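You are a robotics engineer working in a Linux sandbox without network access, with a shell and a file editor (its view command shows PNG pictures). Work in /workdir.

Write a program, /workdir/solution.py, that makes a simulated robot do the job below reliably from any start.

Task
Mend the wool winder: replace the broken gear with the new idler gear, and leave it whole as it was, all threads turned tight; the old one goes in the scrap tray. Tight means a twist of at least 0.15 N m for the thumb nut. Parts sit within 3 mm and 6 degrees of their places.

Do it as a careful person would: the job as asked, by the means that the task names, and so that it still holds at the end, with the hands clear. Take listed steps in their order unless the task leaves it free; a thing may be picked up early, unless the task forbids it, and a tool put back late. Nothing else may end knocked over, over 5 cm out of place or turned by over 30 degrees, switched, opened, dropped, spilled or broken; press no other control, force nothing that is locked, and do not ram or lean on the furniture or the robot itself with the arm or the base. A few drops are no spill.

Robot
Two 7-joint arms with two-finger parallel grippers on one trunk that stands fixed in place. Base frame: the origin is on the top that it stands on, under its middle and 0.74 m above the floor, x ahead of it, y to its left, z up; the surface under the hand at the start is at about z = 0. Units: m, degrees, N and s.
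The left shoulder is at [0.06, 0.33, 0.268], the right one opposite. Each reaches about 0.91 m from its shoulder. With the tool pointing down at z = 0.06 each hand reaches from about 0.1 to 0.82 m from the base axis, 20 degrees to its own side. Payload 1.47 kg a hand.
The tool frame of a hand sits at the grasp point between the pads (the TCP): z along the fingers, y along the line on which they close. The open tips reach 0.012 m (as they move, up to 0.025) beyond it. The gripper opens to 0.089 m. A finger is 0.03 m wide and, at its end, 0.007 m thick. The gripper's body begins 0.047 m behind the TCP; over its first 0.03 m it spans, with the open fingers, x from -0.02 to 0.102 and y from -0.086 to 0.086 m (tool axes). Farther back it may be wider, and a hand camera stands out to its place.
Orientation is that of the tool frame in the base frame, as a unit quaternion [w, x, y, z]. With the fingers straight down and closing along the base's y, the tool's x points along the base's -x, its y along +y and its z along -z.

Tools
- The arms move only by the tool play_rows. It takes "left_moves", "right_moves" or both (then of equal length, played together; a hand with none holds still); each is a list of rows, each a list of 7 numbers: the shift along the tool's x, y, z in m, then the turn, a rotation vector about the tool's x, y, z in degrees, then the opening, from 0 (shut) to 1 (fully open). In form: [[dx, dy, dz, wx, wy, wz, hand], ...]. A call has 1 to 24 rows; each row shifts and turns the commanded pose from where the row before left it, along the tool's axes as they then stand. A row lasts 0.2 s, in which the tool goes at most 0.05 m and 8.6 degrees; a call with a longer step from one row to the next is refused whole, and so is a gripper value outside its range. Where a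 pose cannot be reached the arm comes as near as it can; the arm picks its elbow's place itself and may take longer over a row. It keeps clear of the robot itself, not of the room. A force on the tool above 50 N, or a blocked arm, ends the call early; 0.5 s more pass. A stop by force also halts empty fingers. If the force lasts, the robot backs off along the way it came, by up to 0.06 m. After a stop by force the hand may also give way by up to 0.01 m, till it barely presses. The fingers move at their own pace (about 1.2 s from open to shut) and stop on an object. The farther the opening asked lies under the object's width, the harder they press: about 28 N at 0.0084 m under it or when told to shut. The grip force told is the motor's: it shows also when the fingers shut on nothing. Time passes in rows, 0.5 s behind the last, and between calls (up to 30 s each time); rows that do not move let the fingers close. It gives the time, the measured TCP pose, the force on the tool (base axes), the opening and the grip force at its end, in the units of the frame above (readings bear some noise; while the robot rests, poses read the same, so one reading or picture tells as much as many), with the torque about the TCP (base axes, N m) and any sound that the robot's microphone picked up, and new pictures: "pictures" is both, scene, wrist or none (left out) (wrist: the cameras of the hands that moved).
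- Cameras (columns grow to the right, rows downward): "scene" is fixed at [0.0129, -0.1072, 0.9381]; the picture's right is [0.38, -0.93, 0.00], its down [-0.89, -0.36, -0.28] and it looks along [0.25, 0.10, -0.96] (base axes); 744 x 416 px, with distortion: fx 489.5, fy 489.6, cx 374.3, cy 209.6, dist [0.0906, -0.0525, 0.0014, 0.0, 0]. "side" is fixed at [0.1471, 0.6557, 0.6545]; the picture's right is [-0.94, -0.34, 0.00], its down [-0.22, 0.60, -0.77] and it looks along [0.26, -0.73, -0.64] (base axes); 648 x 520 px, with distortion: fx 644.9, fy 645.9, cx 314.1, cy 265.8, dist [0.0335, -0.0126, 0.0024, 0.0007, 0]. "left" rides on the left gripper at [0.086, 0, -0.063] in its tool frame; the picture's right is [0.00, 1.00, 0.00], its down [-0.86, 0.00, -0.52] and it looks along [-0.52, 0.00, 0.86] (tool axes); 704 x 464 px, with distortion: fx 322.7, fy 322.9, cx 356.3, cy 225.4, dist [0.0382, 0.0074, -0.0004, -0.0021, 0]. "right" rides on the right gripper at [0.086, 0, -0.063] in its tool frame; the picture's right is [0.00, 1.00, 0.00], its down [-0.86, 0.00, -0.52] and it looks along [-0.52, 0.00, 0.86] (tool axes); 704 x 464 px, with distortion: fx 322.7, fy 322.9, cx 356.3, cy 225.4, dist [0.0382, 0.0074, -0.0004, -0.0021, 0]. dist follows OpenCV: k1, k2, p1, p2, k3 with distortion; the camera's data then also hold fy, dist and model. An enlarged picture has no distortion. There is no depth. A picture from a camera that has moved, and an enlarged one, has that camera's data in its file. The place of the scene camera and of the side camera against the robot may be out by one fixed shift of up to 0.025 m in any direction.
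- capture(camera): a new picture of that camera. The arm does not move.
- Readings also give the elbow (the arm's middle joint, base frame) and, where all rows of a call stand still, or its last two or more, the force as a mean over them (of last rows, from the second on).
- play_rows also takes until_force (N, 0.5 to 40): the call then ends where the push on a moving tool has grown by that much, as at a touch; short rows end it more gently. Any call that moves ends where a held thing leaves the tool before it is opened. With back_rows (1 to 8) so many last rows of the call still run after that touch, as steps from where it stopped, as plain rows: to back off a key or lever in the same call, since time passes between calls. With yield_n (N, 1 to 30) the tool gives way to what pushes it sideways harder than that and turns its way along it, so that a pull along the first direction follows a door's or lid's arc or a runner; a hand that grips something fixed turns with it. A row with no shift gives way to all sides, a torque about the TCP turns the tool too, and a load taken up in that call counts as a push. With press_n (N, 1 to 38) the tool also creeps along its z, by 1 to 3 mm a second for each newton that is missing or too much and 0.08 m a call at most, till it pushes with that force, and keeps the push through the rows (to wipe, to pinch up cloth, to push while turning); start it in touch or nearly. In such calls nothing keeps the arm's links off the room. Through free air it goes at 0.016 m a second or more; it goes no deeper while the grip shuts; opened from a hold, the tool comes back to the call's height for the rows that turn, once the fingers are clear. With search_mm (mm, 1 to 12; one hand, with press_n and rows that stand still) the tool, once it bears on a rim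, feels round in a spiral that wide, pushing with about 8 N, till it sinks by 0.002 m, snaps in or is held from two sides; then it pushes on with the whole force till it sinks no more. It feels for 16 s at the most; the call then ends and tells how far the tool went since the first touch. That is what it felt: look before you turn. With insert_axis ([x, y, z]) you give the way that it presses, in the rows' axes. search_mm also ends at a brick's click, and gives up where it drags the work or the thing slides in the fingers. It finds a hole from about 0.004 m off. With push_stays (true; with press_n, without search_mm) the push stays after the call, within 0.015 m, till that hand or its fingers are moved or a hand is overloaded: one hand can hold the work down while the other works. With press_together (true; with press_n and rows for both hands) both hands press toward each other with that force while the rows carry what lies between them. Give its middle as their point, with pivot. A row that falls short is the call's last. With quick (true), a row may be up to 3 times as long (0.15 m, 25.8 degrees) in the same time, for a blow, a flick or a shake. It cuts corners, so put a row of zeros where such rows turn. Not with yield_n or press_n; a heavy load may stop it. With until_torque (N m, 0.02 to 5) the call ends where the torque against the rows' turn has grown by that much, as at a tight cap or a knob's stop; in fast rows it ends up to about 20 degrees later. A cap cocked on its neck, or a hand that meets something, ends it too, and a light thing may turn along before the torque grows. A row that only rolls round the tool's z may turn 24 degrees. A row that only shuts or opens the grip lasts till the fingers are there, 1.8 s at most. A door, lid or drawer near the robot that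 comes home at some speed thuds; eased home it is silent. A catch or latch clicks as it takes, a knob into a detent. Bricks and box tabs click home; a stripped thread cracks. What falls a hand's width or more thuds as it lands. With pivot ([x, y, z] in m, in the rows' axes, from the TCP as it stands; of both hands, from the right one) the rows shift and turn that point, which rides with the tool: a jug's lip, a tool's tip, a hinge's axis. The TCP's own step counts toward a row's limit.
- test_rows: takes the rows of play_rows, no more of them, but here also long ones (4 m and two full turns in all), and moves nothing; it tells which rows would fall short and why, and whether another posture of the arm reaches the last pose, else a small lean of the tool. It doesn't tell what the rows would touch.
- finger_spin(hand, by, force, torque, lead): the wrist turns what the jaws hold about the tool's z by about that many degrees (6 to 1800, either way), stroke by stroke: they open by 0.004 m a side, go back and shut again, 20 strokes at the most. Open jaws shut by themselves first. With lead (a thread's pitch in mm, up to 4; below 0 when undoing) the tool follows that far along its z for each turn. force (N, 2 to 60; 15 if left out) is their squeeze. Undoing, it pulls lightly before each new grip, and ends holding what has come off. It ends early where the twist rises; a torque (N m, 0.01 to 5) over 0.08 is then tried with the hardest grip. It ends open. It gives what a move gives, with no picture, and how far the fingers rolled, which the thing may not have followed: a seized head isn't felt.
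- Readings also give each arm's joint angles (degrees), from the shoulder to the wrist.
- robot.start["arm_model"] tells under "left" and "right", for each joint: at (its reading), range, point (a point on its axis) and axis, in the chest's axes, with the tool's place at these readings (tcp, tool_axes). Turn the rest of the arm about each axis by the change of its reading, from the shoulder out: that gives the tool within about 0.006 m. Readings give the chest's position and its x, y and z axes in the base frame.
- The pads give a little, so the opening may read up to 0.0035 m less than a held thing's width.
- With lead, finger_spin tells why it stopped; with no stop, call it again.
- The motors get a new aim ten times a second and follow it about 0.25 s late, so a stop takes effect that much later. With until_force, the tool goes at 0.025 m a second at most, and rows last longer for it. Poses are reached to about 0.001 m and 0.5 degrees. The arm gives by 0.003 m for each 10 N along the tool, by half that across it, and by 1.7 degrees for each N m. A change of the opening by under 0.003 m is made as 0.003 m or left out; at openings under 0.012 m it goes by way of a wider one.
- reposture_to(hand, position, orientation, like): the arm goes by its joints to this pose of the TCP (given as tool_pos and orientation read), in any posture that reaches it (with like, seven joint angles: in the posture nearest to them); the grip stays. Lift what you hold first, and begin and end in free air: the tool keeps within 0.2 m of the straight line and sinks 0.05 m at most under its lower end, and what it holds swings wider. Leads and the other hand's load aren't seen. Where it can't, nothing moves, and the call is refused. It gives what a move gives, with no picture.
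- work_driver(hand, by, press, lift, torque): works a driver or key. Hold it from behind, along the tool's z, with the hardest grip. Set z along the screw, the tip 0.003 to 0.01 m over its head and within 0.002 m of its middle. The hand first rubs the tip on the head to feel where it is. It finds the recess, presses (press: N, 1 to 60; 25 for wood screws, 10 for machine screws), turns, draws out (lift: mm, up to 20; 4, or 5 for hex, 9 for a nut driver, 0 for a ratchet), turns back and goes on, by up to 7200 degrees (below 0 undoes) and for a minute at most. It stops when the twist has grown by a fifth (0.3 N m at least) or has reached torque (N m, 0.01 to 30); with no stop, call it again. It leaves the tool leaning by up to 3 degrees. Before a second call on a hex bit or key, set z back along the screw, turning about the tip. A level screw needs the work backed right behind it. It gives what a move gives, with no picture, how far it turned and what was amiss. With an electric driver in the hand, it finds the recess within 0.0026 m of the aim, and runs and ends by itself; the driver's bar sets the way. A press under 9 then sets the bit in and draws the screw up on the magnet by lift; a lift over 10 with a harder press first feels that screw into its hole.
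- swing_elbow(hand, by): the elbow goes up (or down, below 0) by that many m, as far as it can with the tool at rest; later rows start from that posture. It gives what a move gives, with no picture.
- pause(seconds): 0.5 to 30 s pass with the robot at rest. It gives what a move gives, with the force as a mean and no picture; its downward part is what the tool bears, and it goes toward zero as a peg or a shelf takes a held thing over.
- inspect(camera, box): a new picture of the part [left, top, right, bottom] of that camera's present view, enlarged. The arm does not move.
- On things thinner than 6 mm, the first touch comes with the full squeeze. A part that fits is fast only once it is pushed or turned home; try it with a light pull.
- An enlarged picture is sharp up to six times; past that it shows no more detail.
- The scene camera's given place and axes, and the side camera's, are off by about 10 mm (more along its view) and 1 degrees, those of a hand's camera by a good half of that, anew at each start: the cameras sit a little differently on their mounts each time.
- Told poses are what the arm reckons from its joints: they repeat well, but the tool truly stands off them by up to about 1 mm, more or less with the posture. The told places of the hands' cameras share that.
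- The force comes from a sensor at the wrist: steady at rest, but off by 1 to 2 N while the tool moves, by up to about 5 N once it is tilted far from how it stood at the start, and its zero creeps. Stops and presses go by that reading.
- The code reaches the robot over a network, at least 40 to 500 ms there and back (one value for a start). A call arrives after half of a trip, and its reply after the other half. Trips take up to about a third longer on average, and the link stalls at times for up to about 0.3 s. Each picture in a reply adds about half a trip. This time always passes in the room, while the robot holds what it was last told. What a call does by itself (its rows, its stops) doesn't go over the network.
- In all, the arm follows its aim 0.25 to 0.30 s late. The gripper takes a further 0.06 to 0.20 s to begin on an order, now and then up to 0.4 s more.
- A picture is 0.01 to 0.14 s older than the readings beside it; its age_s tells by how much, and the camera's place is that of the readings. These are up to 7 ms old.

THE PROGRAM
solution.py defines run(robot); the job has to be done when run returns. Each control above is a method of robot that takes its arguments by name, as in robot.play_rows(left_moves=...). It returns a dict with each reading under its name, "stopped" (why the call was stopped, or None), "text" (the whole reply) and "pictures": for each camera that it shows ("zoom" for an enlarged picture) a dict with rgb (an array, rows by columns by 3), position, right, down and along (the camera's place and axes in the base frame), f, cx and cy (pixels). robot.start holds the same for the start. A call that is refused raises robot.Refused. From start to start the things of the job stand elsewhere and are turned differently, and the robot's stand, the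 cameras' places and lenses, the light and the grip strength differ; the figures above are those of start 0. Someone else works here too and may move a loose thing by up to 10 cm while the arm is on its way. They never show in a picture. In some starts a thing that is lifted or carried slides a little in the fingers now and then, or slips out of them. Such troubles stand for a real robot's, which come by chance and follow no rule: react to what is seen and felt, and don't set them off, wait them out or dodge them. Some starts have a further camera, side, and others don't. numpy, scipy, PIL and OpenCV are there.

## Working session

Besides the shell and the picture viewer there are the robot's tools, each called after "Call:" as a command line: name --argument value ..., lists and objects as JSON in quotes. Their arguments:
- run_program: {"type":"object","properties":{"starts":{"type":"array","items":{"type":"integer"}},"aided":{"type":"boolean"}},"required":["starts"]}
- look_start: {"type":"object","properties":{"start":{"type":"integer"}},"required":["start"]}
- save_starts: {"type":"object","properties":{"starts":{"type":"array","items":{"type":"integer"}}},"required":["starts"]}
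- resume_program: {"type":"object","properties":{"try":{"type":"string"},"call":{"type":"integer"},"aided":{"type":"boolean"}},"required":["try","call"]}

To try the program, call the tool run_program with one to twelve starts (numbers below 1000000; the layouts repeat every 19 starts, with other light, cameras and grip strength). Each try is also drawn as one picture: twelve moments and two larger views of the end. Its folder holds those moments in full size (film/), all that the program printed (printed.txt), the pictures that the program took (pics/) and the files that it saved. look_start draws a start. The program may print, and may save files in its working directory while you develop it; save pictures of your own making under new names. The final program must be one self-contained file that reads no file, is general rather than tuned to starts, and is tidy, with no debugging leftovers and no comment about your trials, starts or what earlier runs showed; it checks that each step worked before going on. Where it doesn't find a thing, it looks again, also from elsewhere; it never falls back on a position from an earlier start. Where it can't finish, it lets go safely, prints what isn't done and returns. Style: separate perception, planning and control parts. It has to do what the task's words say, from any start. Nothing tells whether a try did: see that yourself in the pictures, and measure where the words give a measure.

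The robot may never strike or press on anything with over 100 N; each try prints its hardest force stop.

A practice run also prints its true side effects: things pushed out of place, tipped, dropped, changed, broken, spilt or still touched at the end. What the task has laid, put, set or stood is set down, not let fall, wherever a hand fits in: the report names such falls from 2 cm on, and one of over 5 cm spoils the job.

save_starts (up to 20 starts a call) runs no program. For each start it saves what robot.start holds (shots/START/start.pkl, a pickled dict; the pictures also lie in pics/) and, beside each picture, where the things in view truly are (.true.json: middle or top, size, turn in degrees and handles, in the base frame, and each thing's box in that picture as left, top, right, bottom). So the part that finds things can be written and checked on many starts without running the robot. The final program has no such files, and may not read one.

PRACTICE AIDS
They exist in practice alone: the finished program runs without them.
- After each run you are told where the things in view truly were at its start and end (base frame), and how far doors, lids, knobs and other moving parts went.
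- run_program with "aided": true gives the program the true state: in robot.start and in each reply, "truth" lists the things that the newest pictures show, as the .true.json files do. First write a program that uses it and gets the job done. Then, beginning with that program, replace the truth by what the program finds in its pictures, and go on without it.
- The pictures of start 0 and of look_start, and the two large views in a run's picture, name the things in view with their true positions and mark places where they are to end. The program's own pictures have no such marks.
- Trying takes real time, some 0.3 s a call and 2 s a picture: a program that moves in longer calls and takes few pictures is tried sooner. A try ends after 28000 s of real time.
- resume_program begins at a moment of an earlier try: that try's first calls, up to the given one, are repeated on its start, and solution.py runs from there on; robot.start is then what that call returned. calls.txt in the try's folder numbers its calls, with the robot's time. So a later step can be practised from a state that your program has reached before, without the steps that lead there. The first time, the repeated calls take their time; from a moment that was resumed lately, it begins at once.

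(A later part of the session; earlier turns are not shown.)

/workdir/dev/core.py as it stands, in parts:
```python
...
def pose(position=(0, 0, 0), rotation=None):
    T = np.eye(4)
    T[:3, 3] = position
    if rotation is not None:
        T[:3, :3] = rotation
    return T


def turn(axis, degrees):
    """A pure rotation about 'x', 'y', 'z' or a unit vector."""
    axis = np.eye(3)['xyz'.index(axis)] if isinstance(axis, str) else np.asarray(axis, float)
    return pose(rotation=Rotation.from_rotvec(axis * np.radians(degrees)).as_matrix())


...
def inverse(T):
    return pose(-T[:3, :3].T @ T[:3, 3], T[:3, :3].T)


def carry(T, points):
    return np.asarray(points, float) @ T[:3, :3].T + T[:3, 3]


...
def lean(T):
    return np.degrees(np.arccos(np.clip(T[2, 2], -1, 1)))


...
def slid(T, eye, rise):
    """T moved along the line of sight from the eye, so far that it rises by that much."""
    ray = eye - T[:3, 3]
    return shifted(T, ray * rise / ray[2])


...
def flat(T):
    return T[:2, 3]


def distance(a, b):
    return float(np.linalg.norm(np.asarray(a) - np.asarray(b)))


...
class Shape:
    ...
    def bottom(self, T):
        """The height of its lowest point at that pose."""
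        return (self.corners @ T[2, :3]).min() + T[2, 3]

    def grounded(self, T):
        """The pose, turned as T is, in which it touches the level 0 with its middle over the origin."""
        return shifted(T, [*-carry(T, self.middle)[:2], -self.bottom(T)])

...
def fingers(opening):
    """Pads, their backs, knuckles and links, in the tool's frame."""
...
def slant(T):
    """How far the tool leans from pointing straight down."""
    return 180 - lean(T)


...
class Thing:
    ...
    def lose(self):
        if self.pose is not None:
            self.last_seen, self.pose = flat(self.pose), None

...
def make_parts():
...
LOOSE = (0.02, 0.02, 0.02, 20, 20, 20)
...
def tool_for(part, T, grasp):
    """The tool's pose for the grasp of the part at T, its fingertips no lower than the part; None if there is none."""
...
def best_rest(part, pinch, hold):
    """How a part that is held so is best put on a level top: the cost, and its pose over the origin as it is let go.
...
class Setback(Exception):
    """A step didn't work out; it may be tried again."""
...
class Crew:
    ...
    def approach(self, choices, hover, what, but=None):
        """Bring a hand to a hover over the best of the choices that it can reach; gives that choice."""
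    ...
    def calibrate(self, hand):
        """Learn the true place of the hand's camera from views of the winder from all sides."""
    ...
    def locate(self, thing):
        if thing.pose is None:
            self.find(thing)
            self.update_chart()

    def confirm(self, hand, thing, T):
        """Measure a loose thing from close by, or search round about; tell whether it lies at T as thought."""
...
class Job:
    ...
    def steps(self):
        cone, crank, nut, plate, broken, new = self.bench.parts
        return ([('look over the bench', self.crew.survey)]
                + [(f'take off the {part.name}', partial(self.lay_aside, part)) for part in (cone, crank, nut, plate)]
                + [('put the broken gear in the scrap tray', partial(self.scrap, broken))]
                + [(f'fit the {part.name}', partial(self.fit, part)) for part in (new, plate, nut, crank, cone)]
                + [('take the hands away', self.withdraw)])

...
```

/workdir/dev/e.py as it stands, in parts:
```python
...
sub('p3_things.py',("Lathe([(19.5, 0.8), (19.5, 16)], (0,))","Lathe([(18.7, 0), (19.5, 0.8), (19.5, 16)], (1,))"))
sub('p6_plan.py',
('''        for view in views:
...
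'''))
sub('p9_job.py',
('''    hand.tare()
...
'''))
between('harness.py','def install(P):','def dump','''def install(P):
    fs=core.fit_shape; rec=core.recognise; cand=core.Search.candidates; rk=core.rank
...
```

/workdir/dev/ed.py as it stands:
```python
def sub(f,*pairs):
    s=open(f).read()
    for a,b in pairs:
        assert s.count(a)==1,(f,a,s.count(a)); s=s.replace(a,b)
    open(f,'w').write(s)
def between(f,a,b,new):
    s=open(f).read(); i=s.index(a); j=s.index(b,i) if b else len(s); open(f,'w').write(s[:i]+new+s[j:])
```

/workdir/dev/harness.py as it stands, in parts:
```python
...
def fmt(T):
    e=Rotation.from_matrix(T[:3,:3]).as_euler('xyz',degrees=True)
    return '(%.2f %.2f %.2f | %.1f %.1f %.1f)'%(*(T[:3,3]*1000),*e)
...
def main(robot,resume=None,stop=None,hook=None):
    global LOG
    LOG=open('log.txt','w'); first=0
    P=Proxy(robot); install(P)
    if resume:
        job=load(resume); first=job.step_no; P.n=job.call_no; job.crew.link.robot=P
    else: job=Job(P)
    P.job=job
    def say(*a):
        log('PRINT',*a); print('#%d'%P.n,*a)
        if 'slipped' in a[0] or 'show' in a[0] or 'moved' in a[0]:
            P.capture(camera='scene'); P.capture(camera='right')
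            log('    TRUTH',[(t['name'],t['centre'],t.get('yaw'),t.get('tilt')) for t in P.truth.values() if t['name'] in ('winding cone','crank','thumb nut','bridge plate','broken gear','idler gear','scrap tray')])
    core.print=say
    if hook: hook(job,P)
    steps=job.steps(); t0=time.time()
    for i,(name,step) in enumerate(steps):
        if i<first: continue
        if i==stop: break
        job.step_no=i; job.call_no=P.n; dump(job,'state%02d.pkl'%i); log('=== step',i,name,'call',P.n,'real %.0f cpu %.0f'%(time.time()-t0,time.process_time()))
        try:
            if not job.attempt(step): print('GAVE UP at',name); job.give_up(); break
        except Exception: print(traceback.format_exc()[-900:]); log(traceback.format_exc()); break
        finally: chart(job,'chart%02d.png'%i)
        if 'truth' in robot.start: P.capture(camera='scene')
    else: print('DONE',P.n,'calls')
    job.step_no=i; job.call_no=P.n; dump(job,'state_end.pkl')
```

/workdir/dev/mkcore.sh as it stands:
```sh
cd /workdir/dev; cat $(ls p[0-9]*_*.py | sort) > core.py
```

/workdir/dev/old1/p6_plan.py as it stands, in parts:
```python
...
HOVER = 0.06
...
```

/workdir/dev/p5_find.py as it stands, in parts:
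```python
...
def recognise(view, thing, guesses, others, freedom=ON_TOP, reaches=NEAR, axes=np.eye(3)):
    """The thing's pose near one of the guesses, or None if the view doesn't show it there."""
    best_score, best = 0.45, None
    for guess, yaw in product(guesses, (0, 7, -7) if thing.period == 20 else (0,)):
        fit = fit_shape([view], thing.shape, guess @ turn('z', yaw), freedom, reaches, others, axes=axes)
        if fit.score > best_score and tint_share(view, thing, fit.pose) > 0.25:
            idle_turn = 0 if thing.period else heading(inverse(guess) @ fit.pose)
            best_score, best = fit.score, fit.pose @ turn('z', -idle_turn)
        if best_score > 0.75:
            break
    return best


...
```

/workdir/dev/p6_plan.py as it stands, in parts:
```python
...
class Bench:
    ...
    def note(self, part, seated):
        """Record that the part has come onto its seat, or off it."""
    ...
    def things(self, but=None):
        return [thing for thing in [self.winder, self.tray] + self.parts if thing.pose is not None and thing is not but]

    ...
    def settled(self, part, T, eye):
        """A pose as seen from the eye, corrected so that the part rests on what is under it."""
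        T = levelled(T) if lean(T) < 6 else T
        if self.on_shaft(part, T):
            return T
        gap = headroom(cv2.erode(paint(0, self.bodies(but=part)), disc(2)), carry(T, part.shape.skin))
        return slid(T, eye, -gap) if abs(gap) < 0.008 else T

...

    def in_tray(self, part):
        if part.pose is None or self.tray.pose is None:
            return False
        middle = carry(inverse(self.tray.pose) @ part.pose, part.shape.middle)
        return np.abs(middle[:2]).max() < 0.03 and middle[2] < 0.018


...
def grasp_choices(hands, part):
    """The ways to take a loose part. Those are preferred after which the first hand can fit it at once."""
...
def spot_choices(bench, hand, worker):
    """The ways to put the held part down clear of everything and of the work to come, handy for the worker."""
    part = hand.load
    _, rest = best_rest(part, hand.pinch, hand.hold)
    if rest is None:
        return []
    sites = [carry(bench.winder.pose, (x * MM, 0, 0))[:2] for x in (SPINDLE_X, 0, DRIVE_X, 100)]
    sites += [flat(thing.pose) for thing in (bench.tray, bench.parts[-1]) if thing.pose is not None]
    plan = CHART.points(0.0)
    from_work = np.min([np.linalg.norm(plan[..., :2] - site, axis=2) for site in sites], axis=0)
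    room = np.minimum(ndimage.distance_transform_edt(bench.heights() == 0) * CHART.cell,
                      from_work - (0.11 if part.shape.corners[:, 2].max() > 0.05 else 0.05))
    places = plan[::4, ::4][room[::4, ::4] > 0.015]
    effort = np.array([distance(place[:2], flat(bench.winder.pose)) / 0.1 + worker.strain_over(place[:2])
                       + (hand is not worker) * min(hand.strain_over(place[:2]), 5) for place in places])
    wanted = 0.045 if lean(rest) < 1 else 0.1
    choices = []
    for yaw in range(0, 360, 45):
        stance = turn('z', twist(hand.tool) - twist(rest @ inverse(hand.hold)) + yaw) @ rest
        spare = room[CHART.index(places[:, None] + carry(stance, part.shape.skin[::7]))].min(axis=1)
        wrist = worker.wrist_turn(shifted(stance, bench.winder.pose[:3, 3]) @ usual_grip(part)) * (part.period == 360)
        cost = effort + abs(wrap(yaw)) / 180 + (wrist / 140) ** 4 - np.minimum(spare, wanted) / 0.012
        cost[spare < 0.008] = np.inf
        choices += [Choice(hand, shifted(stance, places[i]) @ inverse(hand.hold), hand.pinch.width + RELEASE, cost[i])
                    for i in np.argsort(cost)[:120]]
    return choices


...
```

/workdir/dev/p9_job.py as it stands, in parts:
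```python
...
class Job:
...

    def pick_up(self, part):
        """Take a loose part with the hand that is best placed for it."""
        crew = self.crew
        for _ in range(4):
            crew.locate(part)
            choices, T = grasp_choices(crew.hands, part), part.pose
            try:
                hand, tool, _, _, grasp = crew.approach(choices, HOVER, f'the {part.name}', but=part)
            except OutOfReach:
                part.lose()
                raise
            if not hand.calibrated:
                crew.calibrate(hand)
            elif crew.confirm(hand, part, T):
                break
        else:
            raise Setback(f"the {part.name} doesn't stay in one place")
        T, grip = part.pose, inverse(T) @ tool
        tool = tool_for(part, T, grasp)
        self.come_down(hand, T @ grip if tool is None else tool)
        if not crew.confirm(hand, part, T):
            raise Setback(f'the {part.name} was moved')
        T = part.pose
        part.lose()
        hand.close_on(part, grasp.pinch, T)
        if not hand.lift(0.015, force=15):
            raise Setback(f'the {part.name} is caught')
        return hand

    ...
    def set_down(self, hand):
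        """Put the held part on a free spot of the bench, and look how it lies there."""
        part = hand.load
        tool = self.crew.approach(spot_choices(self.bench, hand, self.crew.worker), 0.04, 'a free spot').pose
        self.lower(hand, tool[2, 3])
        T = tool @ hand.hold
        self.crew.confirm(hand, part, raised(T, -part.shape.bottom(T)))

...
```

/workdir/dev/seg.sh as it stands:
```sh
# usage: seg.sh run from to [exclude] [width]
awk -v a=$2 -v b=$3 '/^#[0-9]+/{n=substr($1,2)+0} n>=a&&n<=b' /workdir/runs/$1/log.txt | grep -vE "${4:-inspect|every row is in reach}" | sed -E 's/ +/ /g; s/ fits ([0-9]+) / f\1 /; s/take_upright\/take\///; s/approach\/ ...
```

```bash
cd /workdir/dev; python3 - <<'EOF'
from ed import *
between('p9_job.py','    def pick_up(','        T, grip = part.pose','''    def pick_up(self, part, make_room=True):
        """Take a loose part with the hand that is best placed for it; another part that hems it in is moved first."""
        crew = self.crew
        for _ in range(5):
            crew.locate(part)
            choices, T = grasp_choices(crew.hands, part), part.pose
            try:
                hand, tool, _, _, grasp = crew.approach(choices, HOVER, f'the {part.name}', but=part)
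            except OutOfReach:
                if not (make_room and self.bench.neighbours(part)):
                    part.lose()
                    raise
                self.set_down(self.pick_up(self.bench.neighbours(part)[0], make_room=False))
                continue
            if not hand.calibrated:
                crew.calibrate(hand)
            elif crew.confirm(hand, part, T):
                break
        else:
            raise Setback(f"the {part.name} doesn't stay in one place")
''')
sub('p6_plan.py',("    sites += [flat(thing.pose) for thing in (bench.tray, bench.parts[-1]) if thing.pose is not None]","    sites += [flat(thing.pose) for thing in bench.things(but=bench.winder)]"),
("    def in_tray(self, part):",'''    def neighbours(self, part):
        """The other loose parts close by, the nearest first."""
        def apart(other):
            return distance(carry(other.pose, other.shape.middle)[:2], carry(part.pose, part.shape.middle)[:2])

        loose = [other for other in self.things(but=part) if other in self.parts and not self.in_tray(other)]
        return sorted((other for other in loose if apart(other) < 0.1), key=apart)

    def in_tray(self, part):'''))
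sub('p5_find.py',("        if best_score > 0.75:","        if best_score > (0.85 if freedom is LOOSE else 0.75):"))
EOF
sh mkcore.sh; cat > ../solution.py <<'EOF'
import sys; sys.path.insert(0,'/workdir/dev')
import harness, numpy as np
def hook(job,P):
    b=job.bench; b.note(b.parts[1],seated=False); b.parts[1].last_seen=np.array([.188,-.076]); P.n=58
def run(robot): harness.main(robot,resume='/workdir/runs/032_start8/state02.pkl',stop=3,hook=hook)
EOF
```

```text
(no output)
```

Call:
resume_program --try "032_start8" --call 58 --aided true

```text
start 8: the program ran to its end; ended at 205 s after 43 calls; force stops 0; side effects: none; picture: runs/033_start8/film.png
truly, at the start (base frame, m): drive gear middle [0.315, 0.095, 0.043], turned -90.0 degrees; idler gear middle [0.068, 0.189, 0.006], turned 30.0 degrees; bridge plate middle [0.315, 0.059, 0.036], turned -90.0 degrees; thumb nut middle [0.315, 0.047, 0.048], turned -90.0 degrees; crank middle [0.315, 0.108, 0.077], turned -90.0 degrees; winding cone middle [0.315, 0.007, 0.104], turned -90.0 degrees; broken gear middle [0.315, 0.047, 0.024], turned -90.0 degrees; dish top [0.238, -0.181, 0.004], turned -86.0 degrees; wool winder leaflet middle [0.487, 0.084, 0.133], turned -90.0 degrees; finial middle [0.305, 0.39, 0.015], turned 180.0 degrees; scrap tray middle [0.238, -0.181, 0.009], turned -86.0 degrees
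truly, at the end (base frame, m): drive gear middle [0.315, 0.095, 0.043], turned -90.0 degrees; spindle gear middle [0.315, 0.011, 0.042], turned -90.0 degrees; idler gear middle [0.068, 0.189, 0.006], turned 30.0 degrees; bridge plate middle [0.315, 0.059, 0.036], turned -90.0 degrees; thumb nut middle [0.315, 0.047, 0.048], turned -90.0 degrees; crank middle [0.174, 0.066, 0.01], turned 157.0 degrees; winding cone middle [0.329, -0.344, 0.048], turned -135.0 degrees; broken gear middle [0.315, 0.047, 0.024], turned -90.0 degrees; dish top [0.238, -0.181, 0.004], turned -86.0 degrees; scrap tray middle [0.238, -0.181, 0.009], turned -86.0 degrees; wool winder leaflet middle [0.487, 0.084, 0.133], turned -90.0 degrees; finial middle [0.305, 0.39, 0.015], turned 180.0 degrees; bust section middle [0.358, 0.5, 0.04], turned -100.0 degrees; padded arm middle [0.222, 0.454, 0.007], turned -93.0 degrees; padded arm middle [0.224, 0.534, 0.007], turned -86.0 degrees; dress form foot middle [0.285, 0.65, 0.013], turned -90.0 degrees
#60 Setback: the right hand fell short of its goal.
#78 Setback: no hand can get at the crank.
```

```bash
cd /workdir; sh dev/seg.sh 033_start8 0 200 "inspect|every row|raise_elbow" 200 | sed 's/lay_aside\///; s/ j3.*j7 -\?[0-9]*//'
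```

```text
=== step 2 take off the crank call 58 real 0 cpu 1
 rank 42 of 54 ('r (206.15 -75.43 362.49 | 0.0 22.0 -176.7) pen 0.0 str 0.1', '') 0.1s
#60 107s take/locate/find/overlook/go r (243.20 -172.70 378.40 | -0.3 22.0 -176.5) F [ 0.2 0.3 -0.2] Tz -0.020 w 88.9/0
PRINT Setback: the right hand fell short of its goal.
 rank 42 of 54 ('r (190.59 -58.02 362.49 | 0.0 22.0 -96.7) pen 0.0 str 0.5', '') 0.0s
#62 111s take/locate/find/overlook/go r (191.00 -57.70 362.60 | -0.6 22.0 -97.1) F [-0.3 0. -0.1] Tz -0.020 w 88.9/0
#63 take/locate/find/overlook/look capture right 
 cand crank [(155, -26, -105), (146, -51, 68), (433, -34, -75)] 1.4s
 rec crank OK (161.30 -29.92 1.34 | 86.2 5.5 -111.5) d [ 7.08 -4.17 1.34 -22.79 -83.25 -9.31] score 0.79 n 213 tint 0.94 f27 1.6s mid [138.45 -35.56 1.32] T[138. -35. 10.] yaw 68.0 tilt 90
 rank 0 of 28 0.0s
 rank 249 of 432 ('r (153.99 20.14 68.47 | 0 0 -135.3) pen 0.0 str 0.0', (-1, 0)) 0.1s
#66 124s take/pick_up/pick_up/go r (154.60 19.40 128.40 | 0.3 0.0 -135.1) F [-0.3 -0.1 0.1] Tz -0.010 w 50.7/0
 rec cone OK (153.59 20.21 0.00 | 0.0 0.0 45.5) d [-0.21 0.26 0. -0. 0. 0.78] score 0.76 n 327 tint 0.86 f1 0.1s mid [150.54 17.11 48.31] T[149. 18. 48.] yaw -135.0 tilt 0
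#68 129s take/pick_up/pick_up/come_down/go r (153.70 19.90 68.20 | -0.3 0 -134.5) F [-0.3 0. 0.2] Tz -0.010 w 50.7/0
 rec cone OK (153.84 20.34 0.00 | 0.0 0.0 45.2) d [ 0.25 0.13 0. -0. 0. -0.36] score 0.89 n 331 tint 0.82 f1 0.1s mid [150.77 17.25 48.31] T[149. 18. 48.] yaw -135.0 tilt 0
#70 131s take/pick_up/pick_up/close_on/set_opening r (153.80 20.00 68.50 | -0.2 0.1 -134.5) F [-0.5 0.2 0.4] Tz 0.000 w 35.6/28
#71 132s take/pick_up/pick_up/lift r (154.10 20.80 83.70 | -0.2 0.1 -134.5) F [-0.2 0.2 -0.4] Tz -0.010 w 35.6/28
 rank 552 of 960 ('r (332.93 -339.16 68.50 | -0.2 0.1 -134.5) pen 0.2 str 0.0', '') 0.3s
#73 138s take/pick_up/set_down/go r (330.80 -340.00 109.10 | 0.0 0.0 -134.5) F [-0.2 0.2 -0.5] Tz -0.010 w 35.6/28
#74 140s take/pick_up/set_down/lower r (331.40 -339.90 80.30 | 0 0 -134.6) F [-0.2 -0.2 -0.3] Tz 0.000 w 35.6/28
#75 143s take/pick_up/set_down/lower/feel_down r (332.20 -340.00 68.50 | 0.0 0.0 -134.5) F [-0.4 0. 0.2] Tz 0.000 w 35.6/28 TOUCH
#76 145s take/pick_up/set_down/lower/let_go r (332.20 -340.00 68.50 | 0.0 0.0 -134.5) F [-0.5 0.2 -0.2] Tz 0.000 w 43.9/0
#77 148s take/pick_up/set_down/lower/let_go/lift r (331.30 -340.00 128.50 | 0.0 0.1 -134.5) F [-0.5 0.2 -0.2] Tz -0.010 w 43.9/0
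 rec cone OK (332.94 -341.23 0.00 | 0.0 0.0 45.2) d [-0.13 -2.31 0. -0. 0. 0.05] score 0.83 n 322 tint 0.89 f1 0.1s mid [ 329.87 -344.31 48.31] T[ 329. -344. 48.] yaw -135.0 tilt 0
 rank 0 of 28 0.0s
PRINT Setback: no hand can get at the crank.
#79 153s back_off/let_go/lift r (331.30 -339.80 188.70 | 0.0 0.1 -134.5) F [-0.3 0.2 0.3] Tz -0.010 w 43.9/0
 rank 41 of 54 ('r (143.42 -26.74 362.49 | 0 22.0 -8.6) pen 0.0 str 0.2', '') 0.0s
#81 159s take/locate/find/overlook/go r (144.10 -26.70 362.80 | 0 22.2 -8.5) F [ 0. 0.1 -0.1] Tz -0.010 w 88.9/0
#82 160s take/locate/find/overlook/go r (144.00 -27.10 362.90 | 0.0 22.2 -8.8) F [-0.2 -0.1 -0.1] Tz -0.010 w 88.9/0
#83 take/locate/find/overlook/look capture right 
 cand crank [(154, -24, -105), (147, -51, 75), (139, -49, 60)] 1.6s
 rec crank OK (162.49 -29.00 8.91 | 90.1 4.4 -112.0) d [ 8.88 -3.29 8.91 -25.28 -86.62 -8.93] score 0.87 n 220 tint 0.65 f6 0.4s mid [139.59 -34.33 7.83] T[138. -35. 10.] yaw 68.0 tilt 90
 rank 10 of 28 ('r (141.80 -36.74 27.48 | -4.4 0.0 158.0) pen 11.2 str 0.1', (-1, 0)) 0.0s
#86 174s take/pick_up/go r (142.40 -35.90 363.10 | -4.1 1.6 172.8) F [-0.3 -0.1 0.1] Tz -0.010 w 64.7/0
#87 177s take/pick_up/go r (142.30 -36.80 87.70 | -4.6 0.2 158.1) F [-0.3 0. 0.2] Tz 0.000 w 64.7/0
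 rec crank OK (161.56 -29.78 11.24 | 89.2 6.2 -111.7) d [-0.62 -0.81 0.34 2.04 0.2 0.39] score 0.84 n 217 tint 0.85 f1 0.1s mid [138.69 -35.22 10.05] T[138. -35. 10.] yaw 68.0 tilt 90
#90 184s take/pick_up/come_down/go r (141.00 -38.20 28.20 | -5.9 -0.2 158.4) F [-0.2 0.1 0.4] Tz 0.000 w 64.7/0
 rec crank OK (161.63 -29.68 11.15 | 89.0 6.3 -111.7) d [0.19 0.01 0.21 0.1 0.14 0.01] score 0.82 n 223 tint 0.86 f1 0.1s mid [138.75 -35.13 10. ] T[138. -35. 10.] yaw 68.0 tilt 90
#92 186s take/pick_up/close_on/set_opening r (141.10 -38.00 28.50 | -6.0 -0.1 158.4) F [-0.2 0. 1.1] Tz 0.000 w 48.9/28
#93 188s take/pick_up/lift r (141.30 -37.80 43.50 | -6.0 -0.2 158.4) F [-0.4 0.2 -0.2] Tz -0.010 w 48.9/27
 rank 675 of 960 ('r (175.03 68.94 29.80 | 0.2 0.9 -111.6) pen -3.4 str 0.0', '') 0.3s
#95 193s set_down/go r (175.00 68.80 70.20 | 0.3 0.9 -111.9) F [-0.1 0. 0. ] Tz -0.010 w 48.9/28
#96 195s set_down/lower r (175.30 68.70 42.30 | 0.3 0.9 -111.9) F [-0.1 0.2 0.2] Tz 0.000 w 48.9/28
#97 198s set_down/lower/feel_down r (175.20 69.10 30.10 | 0.3 0.8 -111.9) F [-0.4 -0.1 0.6] Tz 0.010 w 48.9/28 TOUCH
#98 200s set_down/lower/let_go r (175.20 69.20 30.00 | 0.3 0.9 -111.9) F [-0.4 0.1 0.2] Tz 0.000 w 57.7/0
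#99 204s set_down/lower/let_go/lift r (175.10 68.60 90.00 | 0.3 0.9 -111.9) F [-0.1 0.1 -0.1] Tz 0.000 w 57.7/0
 rec crank OK (170.28 88.82 11.31 | 91.1 4.6 -22.5) d [ 1.77 -0.07 0.41 2.71 3.86 -0.88] score 0.83 n 218 tint 0.85 f1 0.1s mid [175.36 65.88 9.87] T[174. 66. 10.] yaw 157.0 tilt 90
#101 _run_module_as_main/_run_code capture scene 
```

```bash
cd /workdir/dev; python3 - <<'EOF'
from ed import *
sub('harness.py',("job.crew.link.robot=P\n","job.crew.link.robot=P\n        if 'right_tool_pos' in robot.start: job.crew.link.reply=robot.start\n"),
 ("    if hook: hook(job,P)\n    steps=job.steps(); t0=time.time()","    steps=job.steps(); t0=time.time()\n    own=hook(job,P) if hook else None\n    if own: steps=own; first=0"))
sub('p6_plan.py',("return slid(T, eye, -gap) if abs(gap) < 0.008 else T","return slid(T, eye, -gap) if gap < 0.02 else T"))
EOF
sh mkcore.sh; tail -3 ../runs/033_start8/calls.txt; cat > ../solution.py <<'EOF'
import sys; sys.path.insert(0,'/workdir/dev')
import harness, numpy as np
from functools import partial
def hook(job,P):
    b=job.bench
    return [('fit crank',partial(job.fit,b.parts[1]))]
def run(robot): harness.main(robot,resume='/workdir/runs/033_start8/state_end.pkl',hook=hook)
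EOF
```

```text
99 203.7 s play_rows
100 204.1 s inspect
101 204.7 s capture
```

Call:
resume_program --try "033_start8" --call 99 --aided true

```text
start 8: the program ran to its end; ended at 440 s after 131 calls; force stops 0; side effects: none; picture: runs/034_start8/film.png
truly, at the start (base frame, m): drive gear middle [0.315, 0.095, 0.043], turned -90.0 degrees; idler gear middle [0.068, 0.189, 0.006], turned 30.0 degrees; bridge plate middle [0.315, 0.059, 0.036], turned -90.0 degrees; thumb nut middle [0.315, 0.047, 0.048], turned -90.0 degrees; crank middle [0.315, 0.108, 0.077], turned -90.0 degrees; winding cone middle [0.315, 0.007, 0.104], turned -90.0 degrees; broken gear middle [0.315, 0.047, 0.024], turned -90.0 degrees; dish top [0.238, -0.181, 0.004], turned -86.0 degrees; wool winder leaflet middle [0.487, 0.084, 0.133], turned -90.0 degrees; finial middle [0.305, 0.39, 0.015], turned 180.0 degrees; scrap tray middle [0.238, -0.181, 0.009], turned -86.0 degrees
truly, at the end (base frame, m): drive gear middle [0.315, 0.095, 0.043], turned -91.0 degrees; spindle gear middle [0.315, 0.011, 0.042], turned -90.0 degrees; idler gear middle [0.068, 0.189, 0.006], turned 30.0 degrees; bridge plate middle [0.315, 0.059, 0.036], turned -90.0 degrees; thumb nut middle [0.315, 0.047, 0.048], turned -90.0 degrees; crank middle [0.315, 0.108, 0.077], turned -90.0 degrees; winding cone middle [0.329, -0.344, 0.048], turned -135.0 degrees; broken gear middle [0.315, 0.047, 0.024], turned -90.0 degrees; dish top [0.238, -0.181, 0.004], turned -86.0 degrees; wool winder leaflet middle [0.487, 0.084, 0.133], turned -90.0 degrees; scrap tray middle [0.238, -0.181, 0.009], turned -86.0 degrees; finial middle [0.305, 0.39, 0.015], turned 180.0 degrees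; bust section middle [0.358, 0.5, 0.04], turned -100.0 degrees; padded arm middle [0.222, 0.454, 0.007], turned -93.0 degrees; padded arm middle [0.224, 0.534, 0.007], turned -86.0 degrees; dress form foot middle [0.285, 0.65, 0.013], turned -90.0 degrees
#171 Setback: the crank can't be stood up.
#197 Setback: the crank slipped out of the fingers.
DONE 232 calls
```

```bash
cd /workdir; R=$(ls runs | tail -1); sh dev/seg.sh $R 0 300 "inspect|every row|raise_elbow|click_on|let_go" 200 | sed 's/lay_aside\///; s/ j3.*j7 -\?[0-9]*//'
```

```text
=== step 0 fit crank call 101 real 0 cpu 1
 rank 18 of 28 ('r (177.86 68.31 27.59 | -4.6 0.0 -112.5) pen 11.2 str 0.0', (-1, 0)) 0.0s
#103 206s fit/pick_up/go r (177.90 69.10 87.60 | -4.7 0 -112.3) F [-0.3 0.3 -0.1] Tz 0.000 w 64.7/0
 rec crank OK (170.56 88.93 11.28 | 90.8 4.7 -22.5) d [ 0.32 0.16 0.1 -0.14 0.22 0.04] score 0.82 n 218 tint 0.86 f1 0.1s mid [175.66 65.99 9.87] T[174. 66. 10.] yaw 157.0 tilt 90
#105 210s fit/pick_up/come_down/go r (178.40 68.20 27.50 | -4.7 0 -112.3) F [-0.2 0.1 0.1] Tz 0.000 w 64.7/0
 rec crank OK (170.38 89.01 11.43 | 91.6 4.4 -22.5) d [-0.14 0.14 0.31 0.53 -0.62 -0.13] score 0.83 n 221 tint 0.79 f1 0.1s mid [175.44 66.07 9.87] T[174. 66. 10.] yaw 157.0 tilt 90
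#107 213s fit/pick_up/close_on/set_opening r (178.40 68.20 27.70 | -4.7 0 -112.3) F [-0.3 0. 0.3] Tz 0.000 w 48.9/28
#108 214s fit/pick_up/lift r (178.20 67.90 42.70 | -4.7 0 -112.3) F [-0.3 0. -0.1] Tz -0.010 w 48.9/28
 rank 677 of 960 ('r (163.46 69.37 28.83 | -0.3 -1.6 -112.3) pen -4.5 str 0.2', '') 0.2s
#110 217s fit/take_upright/set_down/go r (163.20 69.10 68.70 | -0.3 -1.5 -112.4) F [-0.2 0.3 -0.2] Tz 0.000 w 48.9/28
#111 220s fit/take_upright/set_down/lower r (163.50 69.60 40.90 | -0.3 -1.5 -112.4) F [-0.4 0.5 0.1] Tz 0.010 w 48.9/28
#112 223s fit/take_upright/set_down/lower/feel_down r (163.50 68.90 28.60 | -0.3 -1.5 -112.4) F [-0.2 -0.4 0.9] Tz 0.010 w 48.9/28 TOUCH
 rec crank OK (158.54 87.78 11.04 | 90.9 4.6 -23.2) d [ 1.67 -1.19 0.14 2.65 3.88 -0.68] score 0.84 n 218 tint 0.87 f1 0.1s mid [163.35 64.78 9.64] T[162. 65. 10.] yaw 157.0 tilt 90
 rank 16 of 28 ('r (165.93 67.27 27.59 | -4.6 0.0 -113.2) pen 11.2 str 0.0', (-1, 0)) 0.0s
#117 231s fit/pick_up/go r (166.50 68.00 87.60 | -4.3 0.1 -113.2) F [-0.5 -0.1 -0.2] Tz 0.010 w 64.5/0
 rec crank OK (158.48 88.02 11.20 | 90.9 4.5 -23.1) d [-0.08 0.2 0.06 -0.11 -0.08 0.08] score 0.82 n 219 tint 0.86 f1 0.1s mid [163.33 65.03 9.85] T[162. 65. 10.] yaw 157.0 tilt 90
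#119 235s fit/pick_up/come_down/go r (165.60 66.80 28.20 | -4.6 -0.1 -113.2) F [-0.4 0.2 0. ] Tz 0.000 w 64.5/0
 rec crank OK (158.65 88.19 11.62 | 91.6 4.2 -23.2) d [ 0.2 0.2 0.49 0.59 -0.53 -0.2 ] score 0.82 n 222 tint 0.80 f1 0.1s mid [163.44 65.19 10.07] T[162. 65. 10.] yaw 157.0 tilt 90
#121 238s fit/pick_up/close_on/set_opening r (165.60 66.80 28.40 | -4.6 -0.1 -113.2) F [-0.5 0.1 0. ] Tz 0.000 w 48.9/28
#122 239s fit/pick_up/lift r (165.70 66.50 43.50 | -4.6 -0.1 -113.2) F [-0.2 0.1 -0.4] Tz 0.000 w 48.9/28
 rank 686 of 960 ('r (163.28 68.79 29.46 | -0.4 -1.7 -113.2) pen -4.5 str 0.1', '') 0.3s
#124 243s fit/take_upright/set_down/go r (163.90 68.70 68.90 | -0.6 -1.8 -113.2) F [-0.1 0.1 -0.1] Tz -0.010 w 48.9/28
#125 245s fit/take_upright/set_down/lower r (163.20 69.20 41.00 | -0.6 -1.8 -113.4) F [-0.3 -0.1 -0.2] Tz 0.010 w 48.9/28
#126 248s fit/take_upright/set_down/lower/feel_down r (163.30 69.40 29.70 | -0.7 -1.9 -113.2) F [-0.2 0.2 0.2] Tz 0.010 w 48.9/28 TOUCH
 rec crank OK (158.23 88.06 11.24 | 90.8 4.7 -24.0) d [ 1.09 -0.98 0.34 2.66 3.98 -0.8 ] score 0.83 n 217 tint 0.85 f1 0.1s mid [162.72 64.99 9.85] T[161. 65. 10.] yaw 156.0 tilt 90
 rank 13 of 20 ('r (165.31 67.33 27.66 | -4.7 0.0 -114.0) pen 11.2 str 0.0', (-1, 0)) 0.0s
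#131 256s fit/pick_up/go r (164.70 67.30 88.60 | -4.4 -0.1 -113.8) F [-0.2 0.2 -0.2] Tz 0.010 w 64.7/0
 rec crank OK (158.25 88.13 11.01 | 90.9 4.7 -24.0) d [ 0.05 0.12 -0.1 0.07 -0.01 0.01] score 0.82 n 218 tint 0.85 f1 0.1s mid [162.74 65.06 9.59] T[161. 65. 10.] yaw 156.0 tilt 90
#133 261s fit/pick_up/come_down/go r (166.10 67.70 26.80 | -4.6 0.0 -113.9) F [-0.4 0.2 -0.2] Tz 0.010 w 64.7/0
 rec crank OK (157.83 88.21 11.46 | 90.0 5.4 -24.0) d [-0.46 0.04 0.32 -0.53 1.02 0.05] score 0.79 n 223 tint 0.83 f1 0.1s mid [162.32 65.14 10.17] T[161. 65. 10.] yaw 156.0 tilt 90
#135 263s fit/pick_up/close_on/set_opening r (166.10 67.80 27.20 | -4.7 0.1 -113.9) F [-0.6 0.1 0.4] Tz 0.010 w 48.9/28
#136 265s fit/pick_up/lift r (166.40 67.60 42.60 | -4.6 0.1 -113.9) F [-0.4 0.2 -0.2] Tz 0.000 w 48.9/28
 rank 673 of 960 ('r (175.57 70.19 28.68 | 0.7 0.1 -113.9) pen -3.9 str 0.0', '') 0.2s
#138 268s fit/take_upright/set_down/go r (175.90 70.00 68.40 | 0.5 0.2 -114.1) F [-0.2 0.1 -0.1] Tz 0.000 w 48.9/28
#139 270s fit/take_upright/set_down/lower r (175.40 70.40 40.70 | 0.5 0.2 -114.1) F [-0.3 0.4 -0.4] Tz 0.000 w 48.9/28
#140 274s fit/take_upright/set_down/lower/feel_down r (175.70 70.00 28.60 | 0.5 0.2 -114.1) F [-0.1 0. 0.2] Tz 0.000 w 48.9/28 TOUCH
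 rec crank OK (171.10 89.61 11.39 | 91.1 4.7 -25.0) d [ 1.64 0.52 0.49 2.9 3.81 -0.98] score 0.84 n 217 tint 0.85 f1 0.1s mid [175.19 66.48 9.93] T[174. 67. 10.] yaw 155.0 tilt 90
 rank 16 of 28 ('r (177.80 68.74 27.64 | -4.7 0 -115.0) pen 11.2 str 0.0', (-1, 0)) 0.0s
#145 282s fit/pick_up/go r (177.70 69.10 87.40 | -4.4 -0.1 -114.8) F [-0.5 0. 0. ] Tz 0.000 w 65.5/0
 rec crank OK (171.07 89.56 11.15 | 90.9 4.6 -24.9) d [ 0.03 0.03 -0.03 -0.19 0.02 0.08] score 0.83 n 219 tint 0.86 f1 0.1s mid [175.2 66.42 9.77] T[174. 67. 10.] yaw 155.0 tilt 90
#147 286s fit/pick_up/come_down/go r (177.10 68.00 27.20 | -4.8 -0.1 -114.8) F [-0.3 0.3 0. ] Tz 0.010 w 65.5/0
 rec crank OK (170.99 89.97 11.57 | 91.6 4.3 -25.0) d [-0.07 0.42 0.44 0.54 -0.54 -0.17] score 0.84 n 222 tint 0.79 f1 0.1s mid [175.07 66.84 10.01] T[174. 67. 10.] yaw 155.0 tilt 90
#149 289s fit/pick_up/close_on/set_opening r (177.20 68.20 27.50 | -4.8 0.1 -114.9) F [-0.5 0.5 0.5] Tz 0.010 w 48.9/28
#150 290s fit/pick_up/lift r (178.10 68.30 42.50 | -4.8 0.1 -114.9) F [-0.5 0.3 0. ] Tz 0.000 w 48.9/28
 rank 685 of 960 ('r (163.28 68.51 28.60 | -0.5 -1.5 -114.8) pen -4.4 str 0.0', '') 0.2s
#152 293s fit/take_upright/set_down/go r (163.00 68.70 68.80 | -0.6 -1.9 -114.7) F [-0.3 0. -0.2] Tz 0.000 w 48.9/28
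#153 295s fit/take_upright/set_down/lower r (162.90 69.10 39.90 | -0.7 -1.9 -114.9) F [-0.3 0.3 -0.1] Tz 0.010 w 48.9/28
#154 298s fit/take_upright/set_down/lower/feel_down r (162.50 68.90 29.10 | -0.7 -1.9 -114.7) F [-0.1 0.2 0. ] Tz 0.000 w 48.9/28 TOUCH
 rec crank OK (158.56 88.32 11.08 | 90.9 4.7 -25.8) d [ 0.71 -0.86 0.18 2.84 3.82 -0.79] score 0.82 n 218 tint 0.85 f1 0.1s mid [162.34 65.12 9.67] T[161. 66. 10.] yaw 154.0 tilt 90
 rank 14 of 28 ('r (165.03 67.46 27.64 | -4.7 0.0 -115.8) pen 11.2 str 0.0', (-1, 0)) 0.0s
#159 306s fit/pick_up/go r (165.90 67.20 88.10 | -4.6 0.3 -115.9) F [-0.3 0.3 0.3] Tz 0.000 w 65.5/0
 rec crank OK (158.59 88.40 10.97 | 90.8 4.7 -25.7) d [ 0.02 0.06 -0.18 -0.07 0.04 0.06] score 0.83 n 219 tint 0.86 f1 0.1s mid [162.39 65.21 9.58] T[161. 66. 10.] yaw 154.0 tilt 90
#161 311s fit/pick_up/come_down/go r (164.80 67.40 26.70 | -4.7 -0.2 -115.9) F [-0.4 0.2 0.2] Tz 0.000 w 65.5/0
 rec crank OK (158.50 88.89 11.62 | 90.1 5.4 -25.8) d [-0.14 0.43 0.5 -0.36 0.97 0.01] score 0.81 n 222 tint 0.82 f1 0.1s mid [162.28 65.7 10.32] T[161. 66. 10.] yaw 154.0 tilt 90
#163 313s fit/pick_up/close_on/set_opening r (164.80 67.50 27.00 | -4.8 -0.1 -115.6) F [-0.6 0.4 0.5] Tz 0.010 w 48.9/27
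#164 315s fit/pick_up/lift r (164.90 67.10 42.20 | -4.7 -0.2 -115.7) F [-0.6 0.2 0.1] Tz 0.000 w 48.9/29
 rank 680 of 960 ('r (163.25 69.12 28.39 | 0.6 -0.2 -115.7) pen -4.6 str 0.0', '') 0.3s
#166 318s fit/take_upright/set_down/go r (163.20 69.80 68.20 | 0.7 -0.2 -115.7) F [-0.3 0.4 -0.2] Tz 0.000 w 48.9/28
#167 320s fit/take_upright/set_down/lower r (162.90 69.50 40.70 | 0.7 -0.2 -115.7) F [-0.1 0. -0.1] Tz 0.010 w 48.9/28
#168 323s fit/take_upright/set_down/lower/feel_down r (162.90 69.20 28.60 | 0.8 -0.1 -115.7) F [-0.7 0.3 0.4] Tz 0.010 w 48.9/28 TOUCH
 rec crank OK (159.56 88.98 11.12 | 91.0 4.6 -26.1) d [ 1.38 -0.25 0.22 2.94 3.7 -0.38] score 0.84 n 217 tint 0.86 f1 0.1s mid [163.18 65.77 9.68] T[162. 66. 10.] yaw 154.0 tilt 90
PRINT Setback: the crank can't be stood up.
 rank 14 of 28 ('r (165.88 68.09 27.60 | -4.6 0.0 -116.1) pen 11.2 str 0.0', (-1, 0)) 0.0s
#174 335s fit/pick_up/go r (165.60 68.00 88.00 | -4.3 0 -116.1) F [-0.4 0.5 -0.1] Tz 0.010 w 64.7/0
 rec crank OK (159.72 89.22 11.24 | 91.0 4.7 -26.1) d [ 0.14 0.22 0.06 -0.04 0.07 0.03] score 0.83 n 218 tint 0.85 f1 0.1s mid [163.35 66.01 9.81] T[162. 66. 10.] yaw 154.0 tilt 90
#176 340s fit/pick_up/come_down/go r (165.70 67.80 26.70 | -5.1 -0.2 -116.1) F [-0.7 0.4 0.3] Tz 0.010 w 64.7/0
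 rec crank OK (159.75 89.35 11.60 | 91.5 4.3 -26.2) d [ 0.05 0.16 0.45 0.33 -0.52 -0.08] score 0.84 n 221 tint 0.83 f1 0.1s mid [163.36 66.14 10.08] T[162. 66. 10.] yaw 154.0 tilt 90
#178 342s fit/pick_up/close_on/set_opening r (165.80 67.90 27.10 | -5.1 -0.2 -116.1) F [-0.9 0.4 0.8] Tz 0.000 w 48.9/27
#179 344s fit/pick_up/lift r (166.10 67.90 42.20 | -5.1 -0.2 -116.1) F [-0.7 0.1 -0.2] Tz 0.000 w 48.9/28
 rank 689 of 960 ('r (163.64 68.92 28.19 | -0.8 -1.7 -116.1) pen -4.6 str 0.0', '') 0.3s
#181 347s fit/take_upright/set_down/go r (163.50 69.00 68.20 | -0.8 -1.7 -116.3) F [-0.8 -0.2 -0.1] Tz 0.000 w 48.9/28
#182 349s fit/take_upright/set_down/lower r (163.40 68.20 40.10 | -0.8 -1.7 -116.3) F [-0.5 0.2 -0.2] Tz 0.010 w 48.9/28
#183 352s fit/take_upright/set_down/lower/feel_down r (163.30 68.30 28.60 | -0.8 -1.7 -116.3) F [-0.3 0. 0.8] Tz 0.000 w 48.9/28 TOUCH
 rec crank OK (159.70 88.24 11.06 | 90.9 4.7 -26.9) d [ 1.38 -1.01 0.16 2.94 3.78 -0.81] score 0.84 n 217 tint 0.86 f1 0.1s mid [163. 64.98 9.64] T[162. 66. 10.] yaw 153.0 tilt 90
 rank 14 of 28 ('r (165.77 67.26 27.66 | -4.7 0.0 -116.9) pen 11.2 str 0.0', (-1, 0)) 0.0s
#188 360s fit/pick_up/go r (165.70 67.40 87.60 | -4.5 0.2 -116.8) F [-0.4 0. 0.2] Tz 0.000 w 64.5/0
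 rec crank OK (159.66 88.32 11.06 | 90.9 4.5 -26.8) d [-0.06 0.04 -0.08 -0.14 -0.14 0.09] score 0.83 n 219 tint 0.86 f1 0.1s mid [163.01 65.06 9.71] T[162. 66. 10.] yaw 153.0 tilt 90
#190 365s fit/pick_up/come_down/go r (166.00 67.10 27.90 | -4.7 -0.2 -116.7) F [-1. 0.2 0.2] Tz 0.000 w 64.5/0
 rec crank OK (159.89 88.53 11.47 | 91.5 4.3 -26.9) d [ 0.21 0.18 0.34 0.5 -0.47 -0.16] score 0.83 n 221 tint 0.83 f1 0.1s mid [163.19 65.27 9.93] T[162. 66. 10.] yaw 153.0 tilt 90
#192 367s fit/pick_up/close_on/set_opening r (165.90 67.20 28.10 | -4.7 -0.2 -116.7) F [-1.1 0.1 0.5] Tz -0.010 w 48.9/27
#193 369s fit/pick_up/lift r (165.80 66.60 42.90 | -4.7 0 -116.8) F [-0.4 0.3 -0.2] Tz -0.010 w 48.9/28
 rank 692 of 960 ('r (163.68 69.14 29.18 | -0.4 -1.8 -116.7) pen -4.6 str 0.0', '') 0.3s
#195 372s fit/take_upright/set_down/go r (163.80 69.60 69.20 | -0.1 -1.7 -116.9) F [-0.5 0.2 0. ] Tz 0.000 w 48.9/28
#196 374s fit/take_upright/set_down/lower r (163.80 69.20 40.70 | -0.1 -1.7 -116.9) F [-0.5 0.2 0.4] Tz 0.000 w 46.3/6
#197 375s fit/take_upright/set_down/lower/feel_down r (164.20 70.10 43.20 | -0.3 -1.7 -116.9) F [-1. 0.2 1.5] Tz 0.010 w 28.9/1 stopped in row 1 (right hand): the held thing left the tool;
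PRINT Setback: the crank slipped out of the fingers.
#198 say capture scene 
#199 say capture right 
 TRUTH [('idler gear', [0.068, 0.189, 0.006], 30.0, 0), ('bridge plate', [0.315, 0.059, 0.036], -90.0, 0), ('thumb nut', [0.315, 0.047, 0.048], -90.0, 0), ('crank', [0.157, 0.082, 0.019], 108.0, 0), (
 rank 41 of 54 ('r (169.61 105.19 362.49 | 0.0 22.0 -123.3) pen 1.0 str 0.2', '') 0.0s
#202 384s fit/locate/find/overlook/go r (169.40 105.40 362.40 | -0.3 22.1 -123.5) F [-0.5 -0.2 -0.2] Tz -0.030 w 88.9/0
#203 fit/locate/find/overlook/look capture right 
 cand crank [(154, 96, -75), (162, 70, 112)] 0.9s
 rec crank OK (154.71 95.53 13.69 | -2.4 -3.0 -73.3) d [ 0.73 1.05 13.69 -3.55 1.49 1.68] score 0.68 n 233 tint 0.59 f9 0.5s mid [159.09 83.77 33.6 ] T[157. 82. 19.] yaw 108.0 tilt 0
 rank 32 of 72 ('r (153.42 93.82 26.90 | 0.0 0.0 106.7) pen 0.0 str 0.8', (-1, 0)) 0.0s
#206 396s fit/pick_up/go r (153.00 93.10 205.10 | 0.2 0.3 106.8) F [-0.8 -0.1 0.7] Tz 0.000 w 38.5/0
#207 398s fit/pick_up/go r (153.90 92.60 86.20 | 0.1 0.2 106.8) F [-0.3 0. 0.1] Tz 0.000 w 38.5/0
 rec crank OK (152.72 94.64 0.00 | 0.0 0.0 -72.4) d [-0.7 0.83 0. 0. 0. 0.81] score 0.85 n 272 tint 0.67 f1 0.1s mid [156.8 81.72 19.25] T[157. 82. 19.] yaw 108.0 tilt 0
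#209 402s fit/pick_up/come_down/go r (152.70 94.90 27.60 | 0.1 0.2 107.4) F [-0.3 -0.1 0.2] Tz 0.010 w 38.0/0
 rec crank OK (152.55 94.75 0.00 | 0.0 0.0 -72.5) d [-0.16 0.1 0. 0. 0. -0.07] score 0.90 n 230 tint 0.66 f1 0.1s mid [156.62 81.82 19.25] T[157. 82. 19.] yaw 108.0 tilt 0
#211 405s fit/pick_up/close_on/set_opening r (152.80 94.80 27.70 | 0.1 0.2 107.4) F [-0.3 -0.1 0.3] Tz 0.010 w 22.1/28
#212 406s fit/pick_up/lift r (152.80 94.50 42.30 | 0.1 0.2 107.4) F [-0.8 -0.1 -0.1] Tz 0.000 w 22.1/28
 rank 1 of 1 ('r (316.28 94.79 85.70 | 0.1 0.2 -90.4) pen 0.0 str 0.0', '') 0.0s
#214 413s fit/go r (316.00 95.50 116.70 | 0.3 0.5 -90.3) F [-0.6 0.1 -0.5] Tz 0.010 w 22.1/28
#215 414s fit/go r (315.80 95.40 116.70 | 0.4 0.6 -90.3) F [-0.5 0.2 -0.4] Tz 0.000 w 22.1/28
 rec crank OK (317.64 95.45 90.11 | -0.3 0.3 89.5) d [ 1.56 0.41 0.31 -0.6 -0.03 -0.2 ] score 0.85 n 212 tint 0.67 f1 0.0s mid [317.63 109.08 109.3 ] T[316. 109. 109.] yaw -90.0 tilt 0
 fit winder (316.44 46.92 0.36 | 0 0.0 89.7) score 0.76 n 183 mount 
#219 418s fit/go r (315.10 94.60 112.70 | -0.1 0.9 -89.8) F [-0.3 0. -0.2] Tz 0.000 w 22.1/29
#220 419s fit r (314.40 94.50 102.60 | 0.1 0.9 -89.8) F [-0.2 -0.1 -0.2] Tz 0.000 w 22.1/28
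#221 423s fit/feel_down r (315.00 94.40 87.30 | 0.0 0.8 -89.8) F [-0.6 -0.2 0.4] Tz 0.000 w 22.1/28 TOUCH
 rec crank OK (316.51 94.95 58.42 | 0 0.2 89.6) d [-0.13 -0.28 0.08 -0.16 -0.01 -0.1 ] score 0.84 n 272 tint 0.76 f1 0.0s mid [316.58 108.56 77.63] T[315. 108. 77.] yaw -90.0 tilt 0
#232 _run_module_as_main/_run_code capture scene 
```

```bash
cd /workdir/dev; cat > t17.py <<'EOF'
from ov import *
parts=make_parts()
def show(part,T):
    T=part.shape.grounded(T); print(part.name,fmt(T))
    for i,pinch in enumerate(part.pinches):
      for pitch in (0,15,-15,30,-30,42,-42,55,-55):
        g=Grasp(pinch,-1,pitch); tool=tool_for(part,T,g)
        if tool is None: continue
        hold=inverse(tool)@T; c,rest=best_rest(part,pinch,hold)
        up=inverse(hold)
        if abs(pitch)>=30 and slant(up)<70: print('  pinch',i,'pitch',pitch,'housing %.1f'%(HOUSING.bottom(tool)*1000),'| upright: slant %.0f'%slant(up),'fingers %.1f housing %.1f'%(fingers(pinch.width).bottom(up)*1000,HOUSING.bottom(up)*1000),'cost %.1f'%c,'lean',None if rest is None else round(lean(rest)))
        g=Grasp(pinch,1,pitch); tool=tool_for(part,T,g)
        hold=inverse(tool)@T; c,rest=best_rest(part,pinch,hold); up=inverse(hold)
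        if abs(pitch)>=30 and slant(up)<70: print('  pinch',i,'side+ pitch',pitch,'housing %.1f'%(HOUSING.bottom(tool)*1000),'| upright: slant %.0f'%slant(up),'fingers %.1f housing %.1f'%(fingers(pinch.width).bottom(up)*1000,HOUSING.bottom(up)*1000),'cost %.1f'%c,'lean',None if rest is None else round(lean(rest)))
show(parts[1],pose(rotation=Rotation.from_euler('xyz',[90.8,4.7,0],degrees=True).as_matrix()))
parts[2].pinches=parts[2].pinches[:1]; show(parts[2],turn('y',100)); 
EOF
python3 t17.py
```

```text
crank (-13.48 19.25 11.10 | 90.8 4.7 -0.0)
  pinch 1 pitch 30 housing 57.8 | upright: slant 61 fingers -5.5 housing -48.1 cost 10.0 lean 90
  pinch 1 side+ pitch -30 housing 26.5 | upright: slant 61 fingers -5.5 housing 13.3 cost 3.8 lean 0
thumb nut (-6.84 0.00 14.29 | 180.0 80.0 180.0)
  pinch 0 side+ pitch 42 housing 50.9 | upright: slant 58 fingers -10.9 housing -46.7 cost 10.1 lean 90
  pinch 0 pitch -42 housing 0.2 | upright: slant 58 fingers -10.9 housing 14.2 cost 10.1 lean 90
  pinch 0 side+ pitch 55 housing 32.2 | upright: slant 45 fingers -9.7 housing -17.5 cost 10.5 lean 90
  pinch 0 pitch -55 housing -28.0 | upright: slant 45 fingers -9.7 housing 36.9 cost 4.3 lean 0
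```

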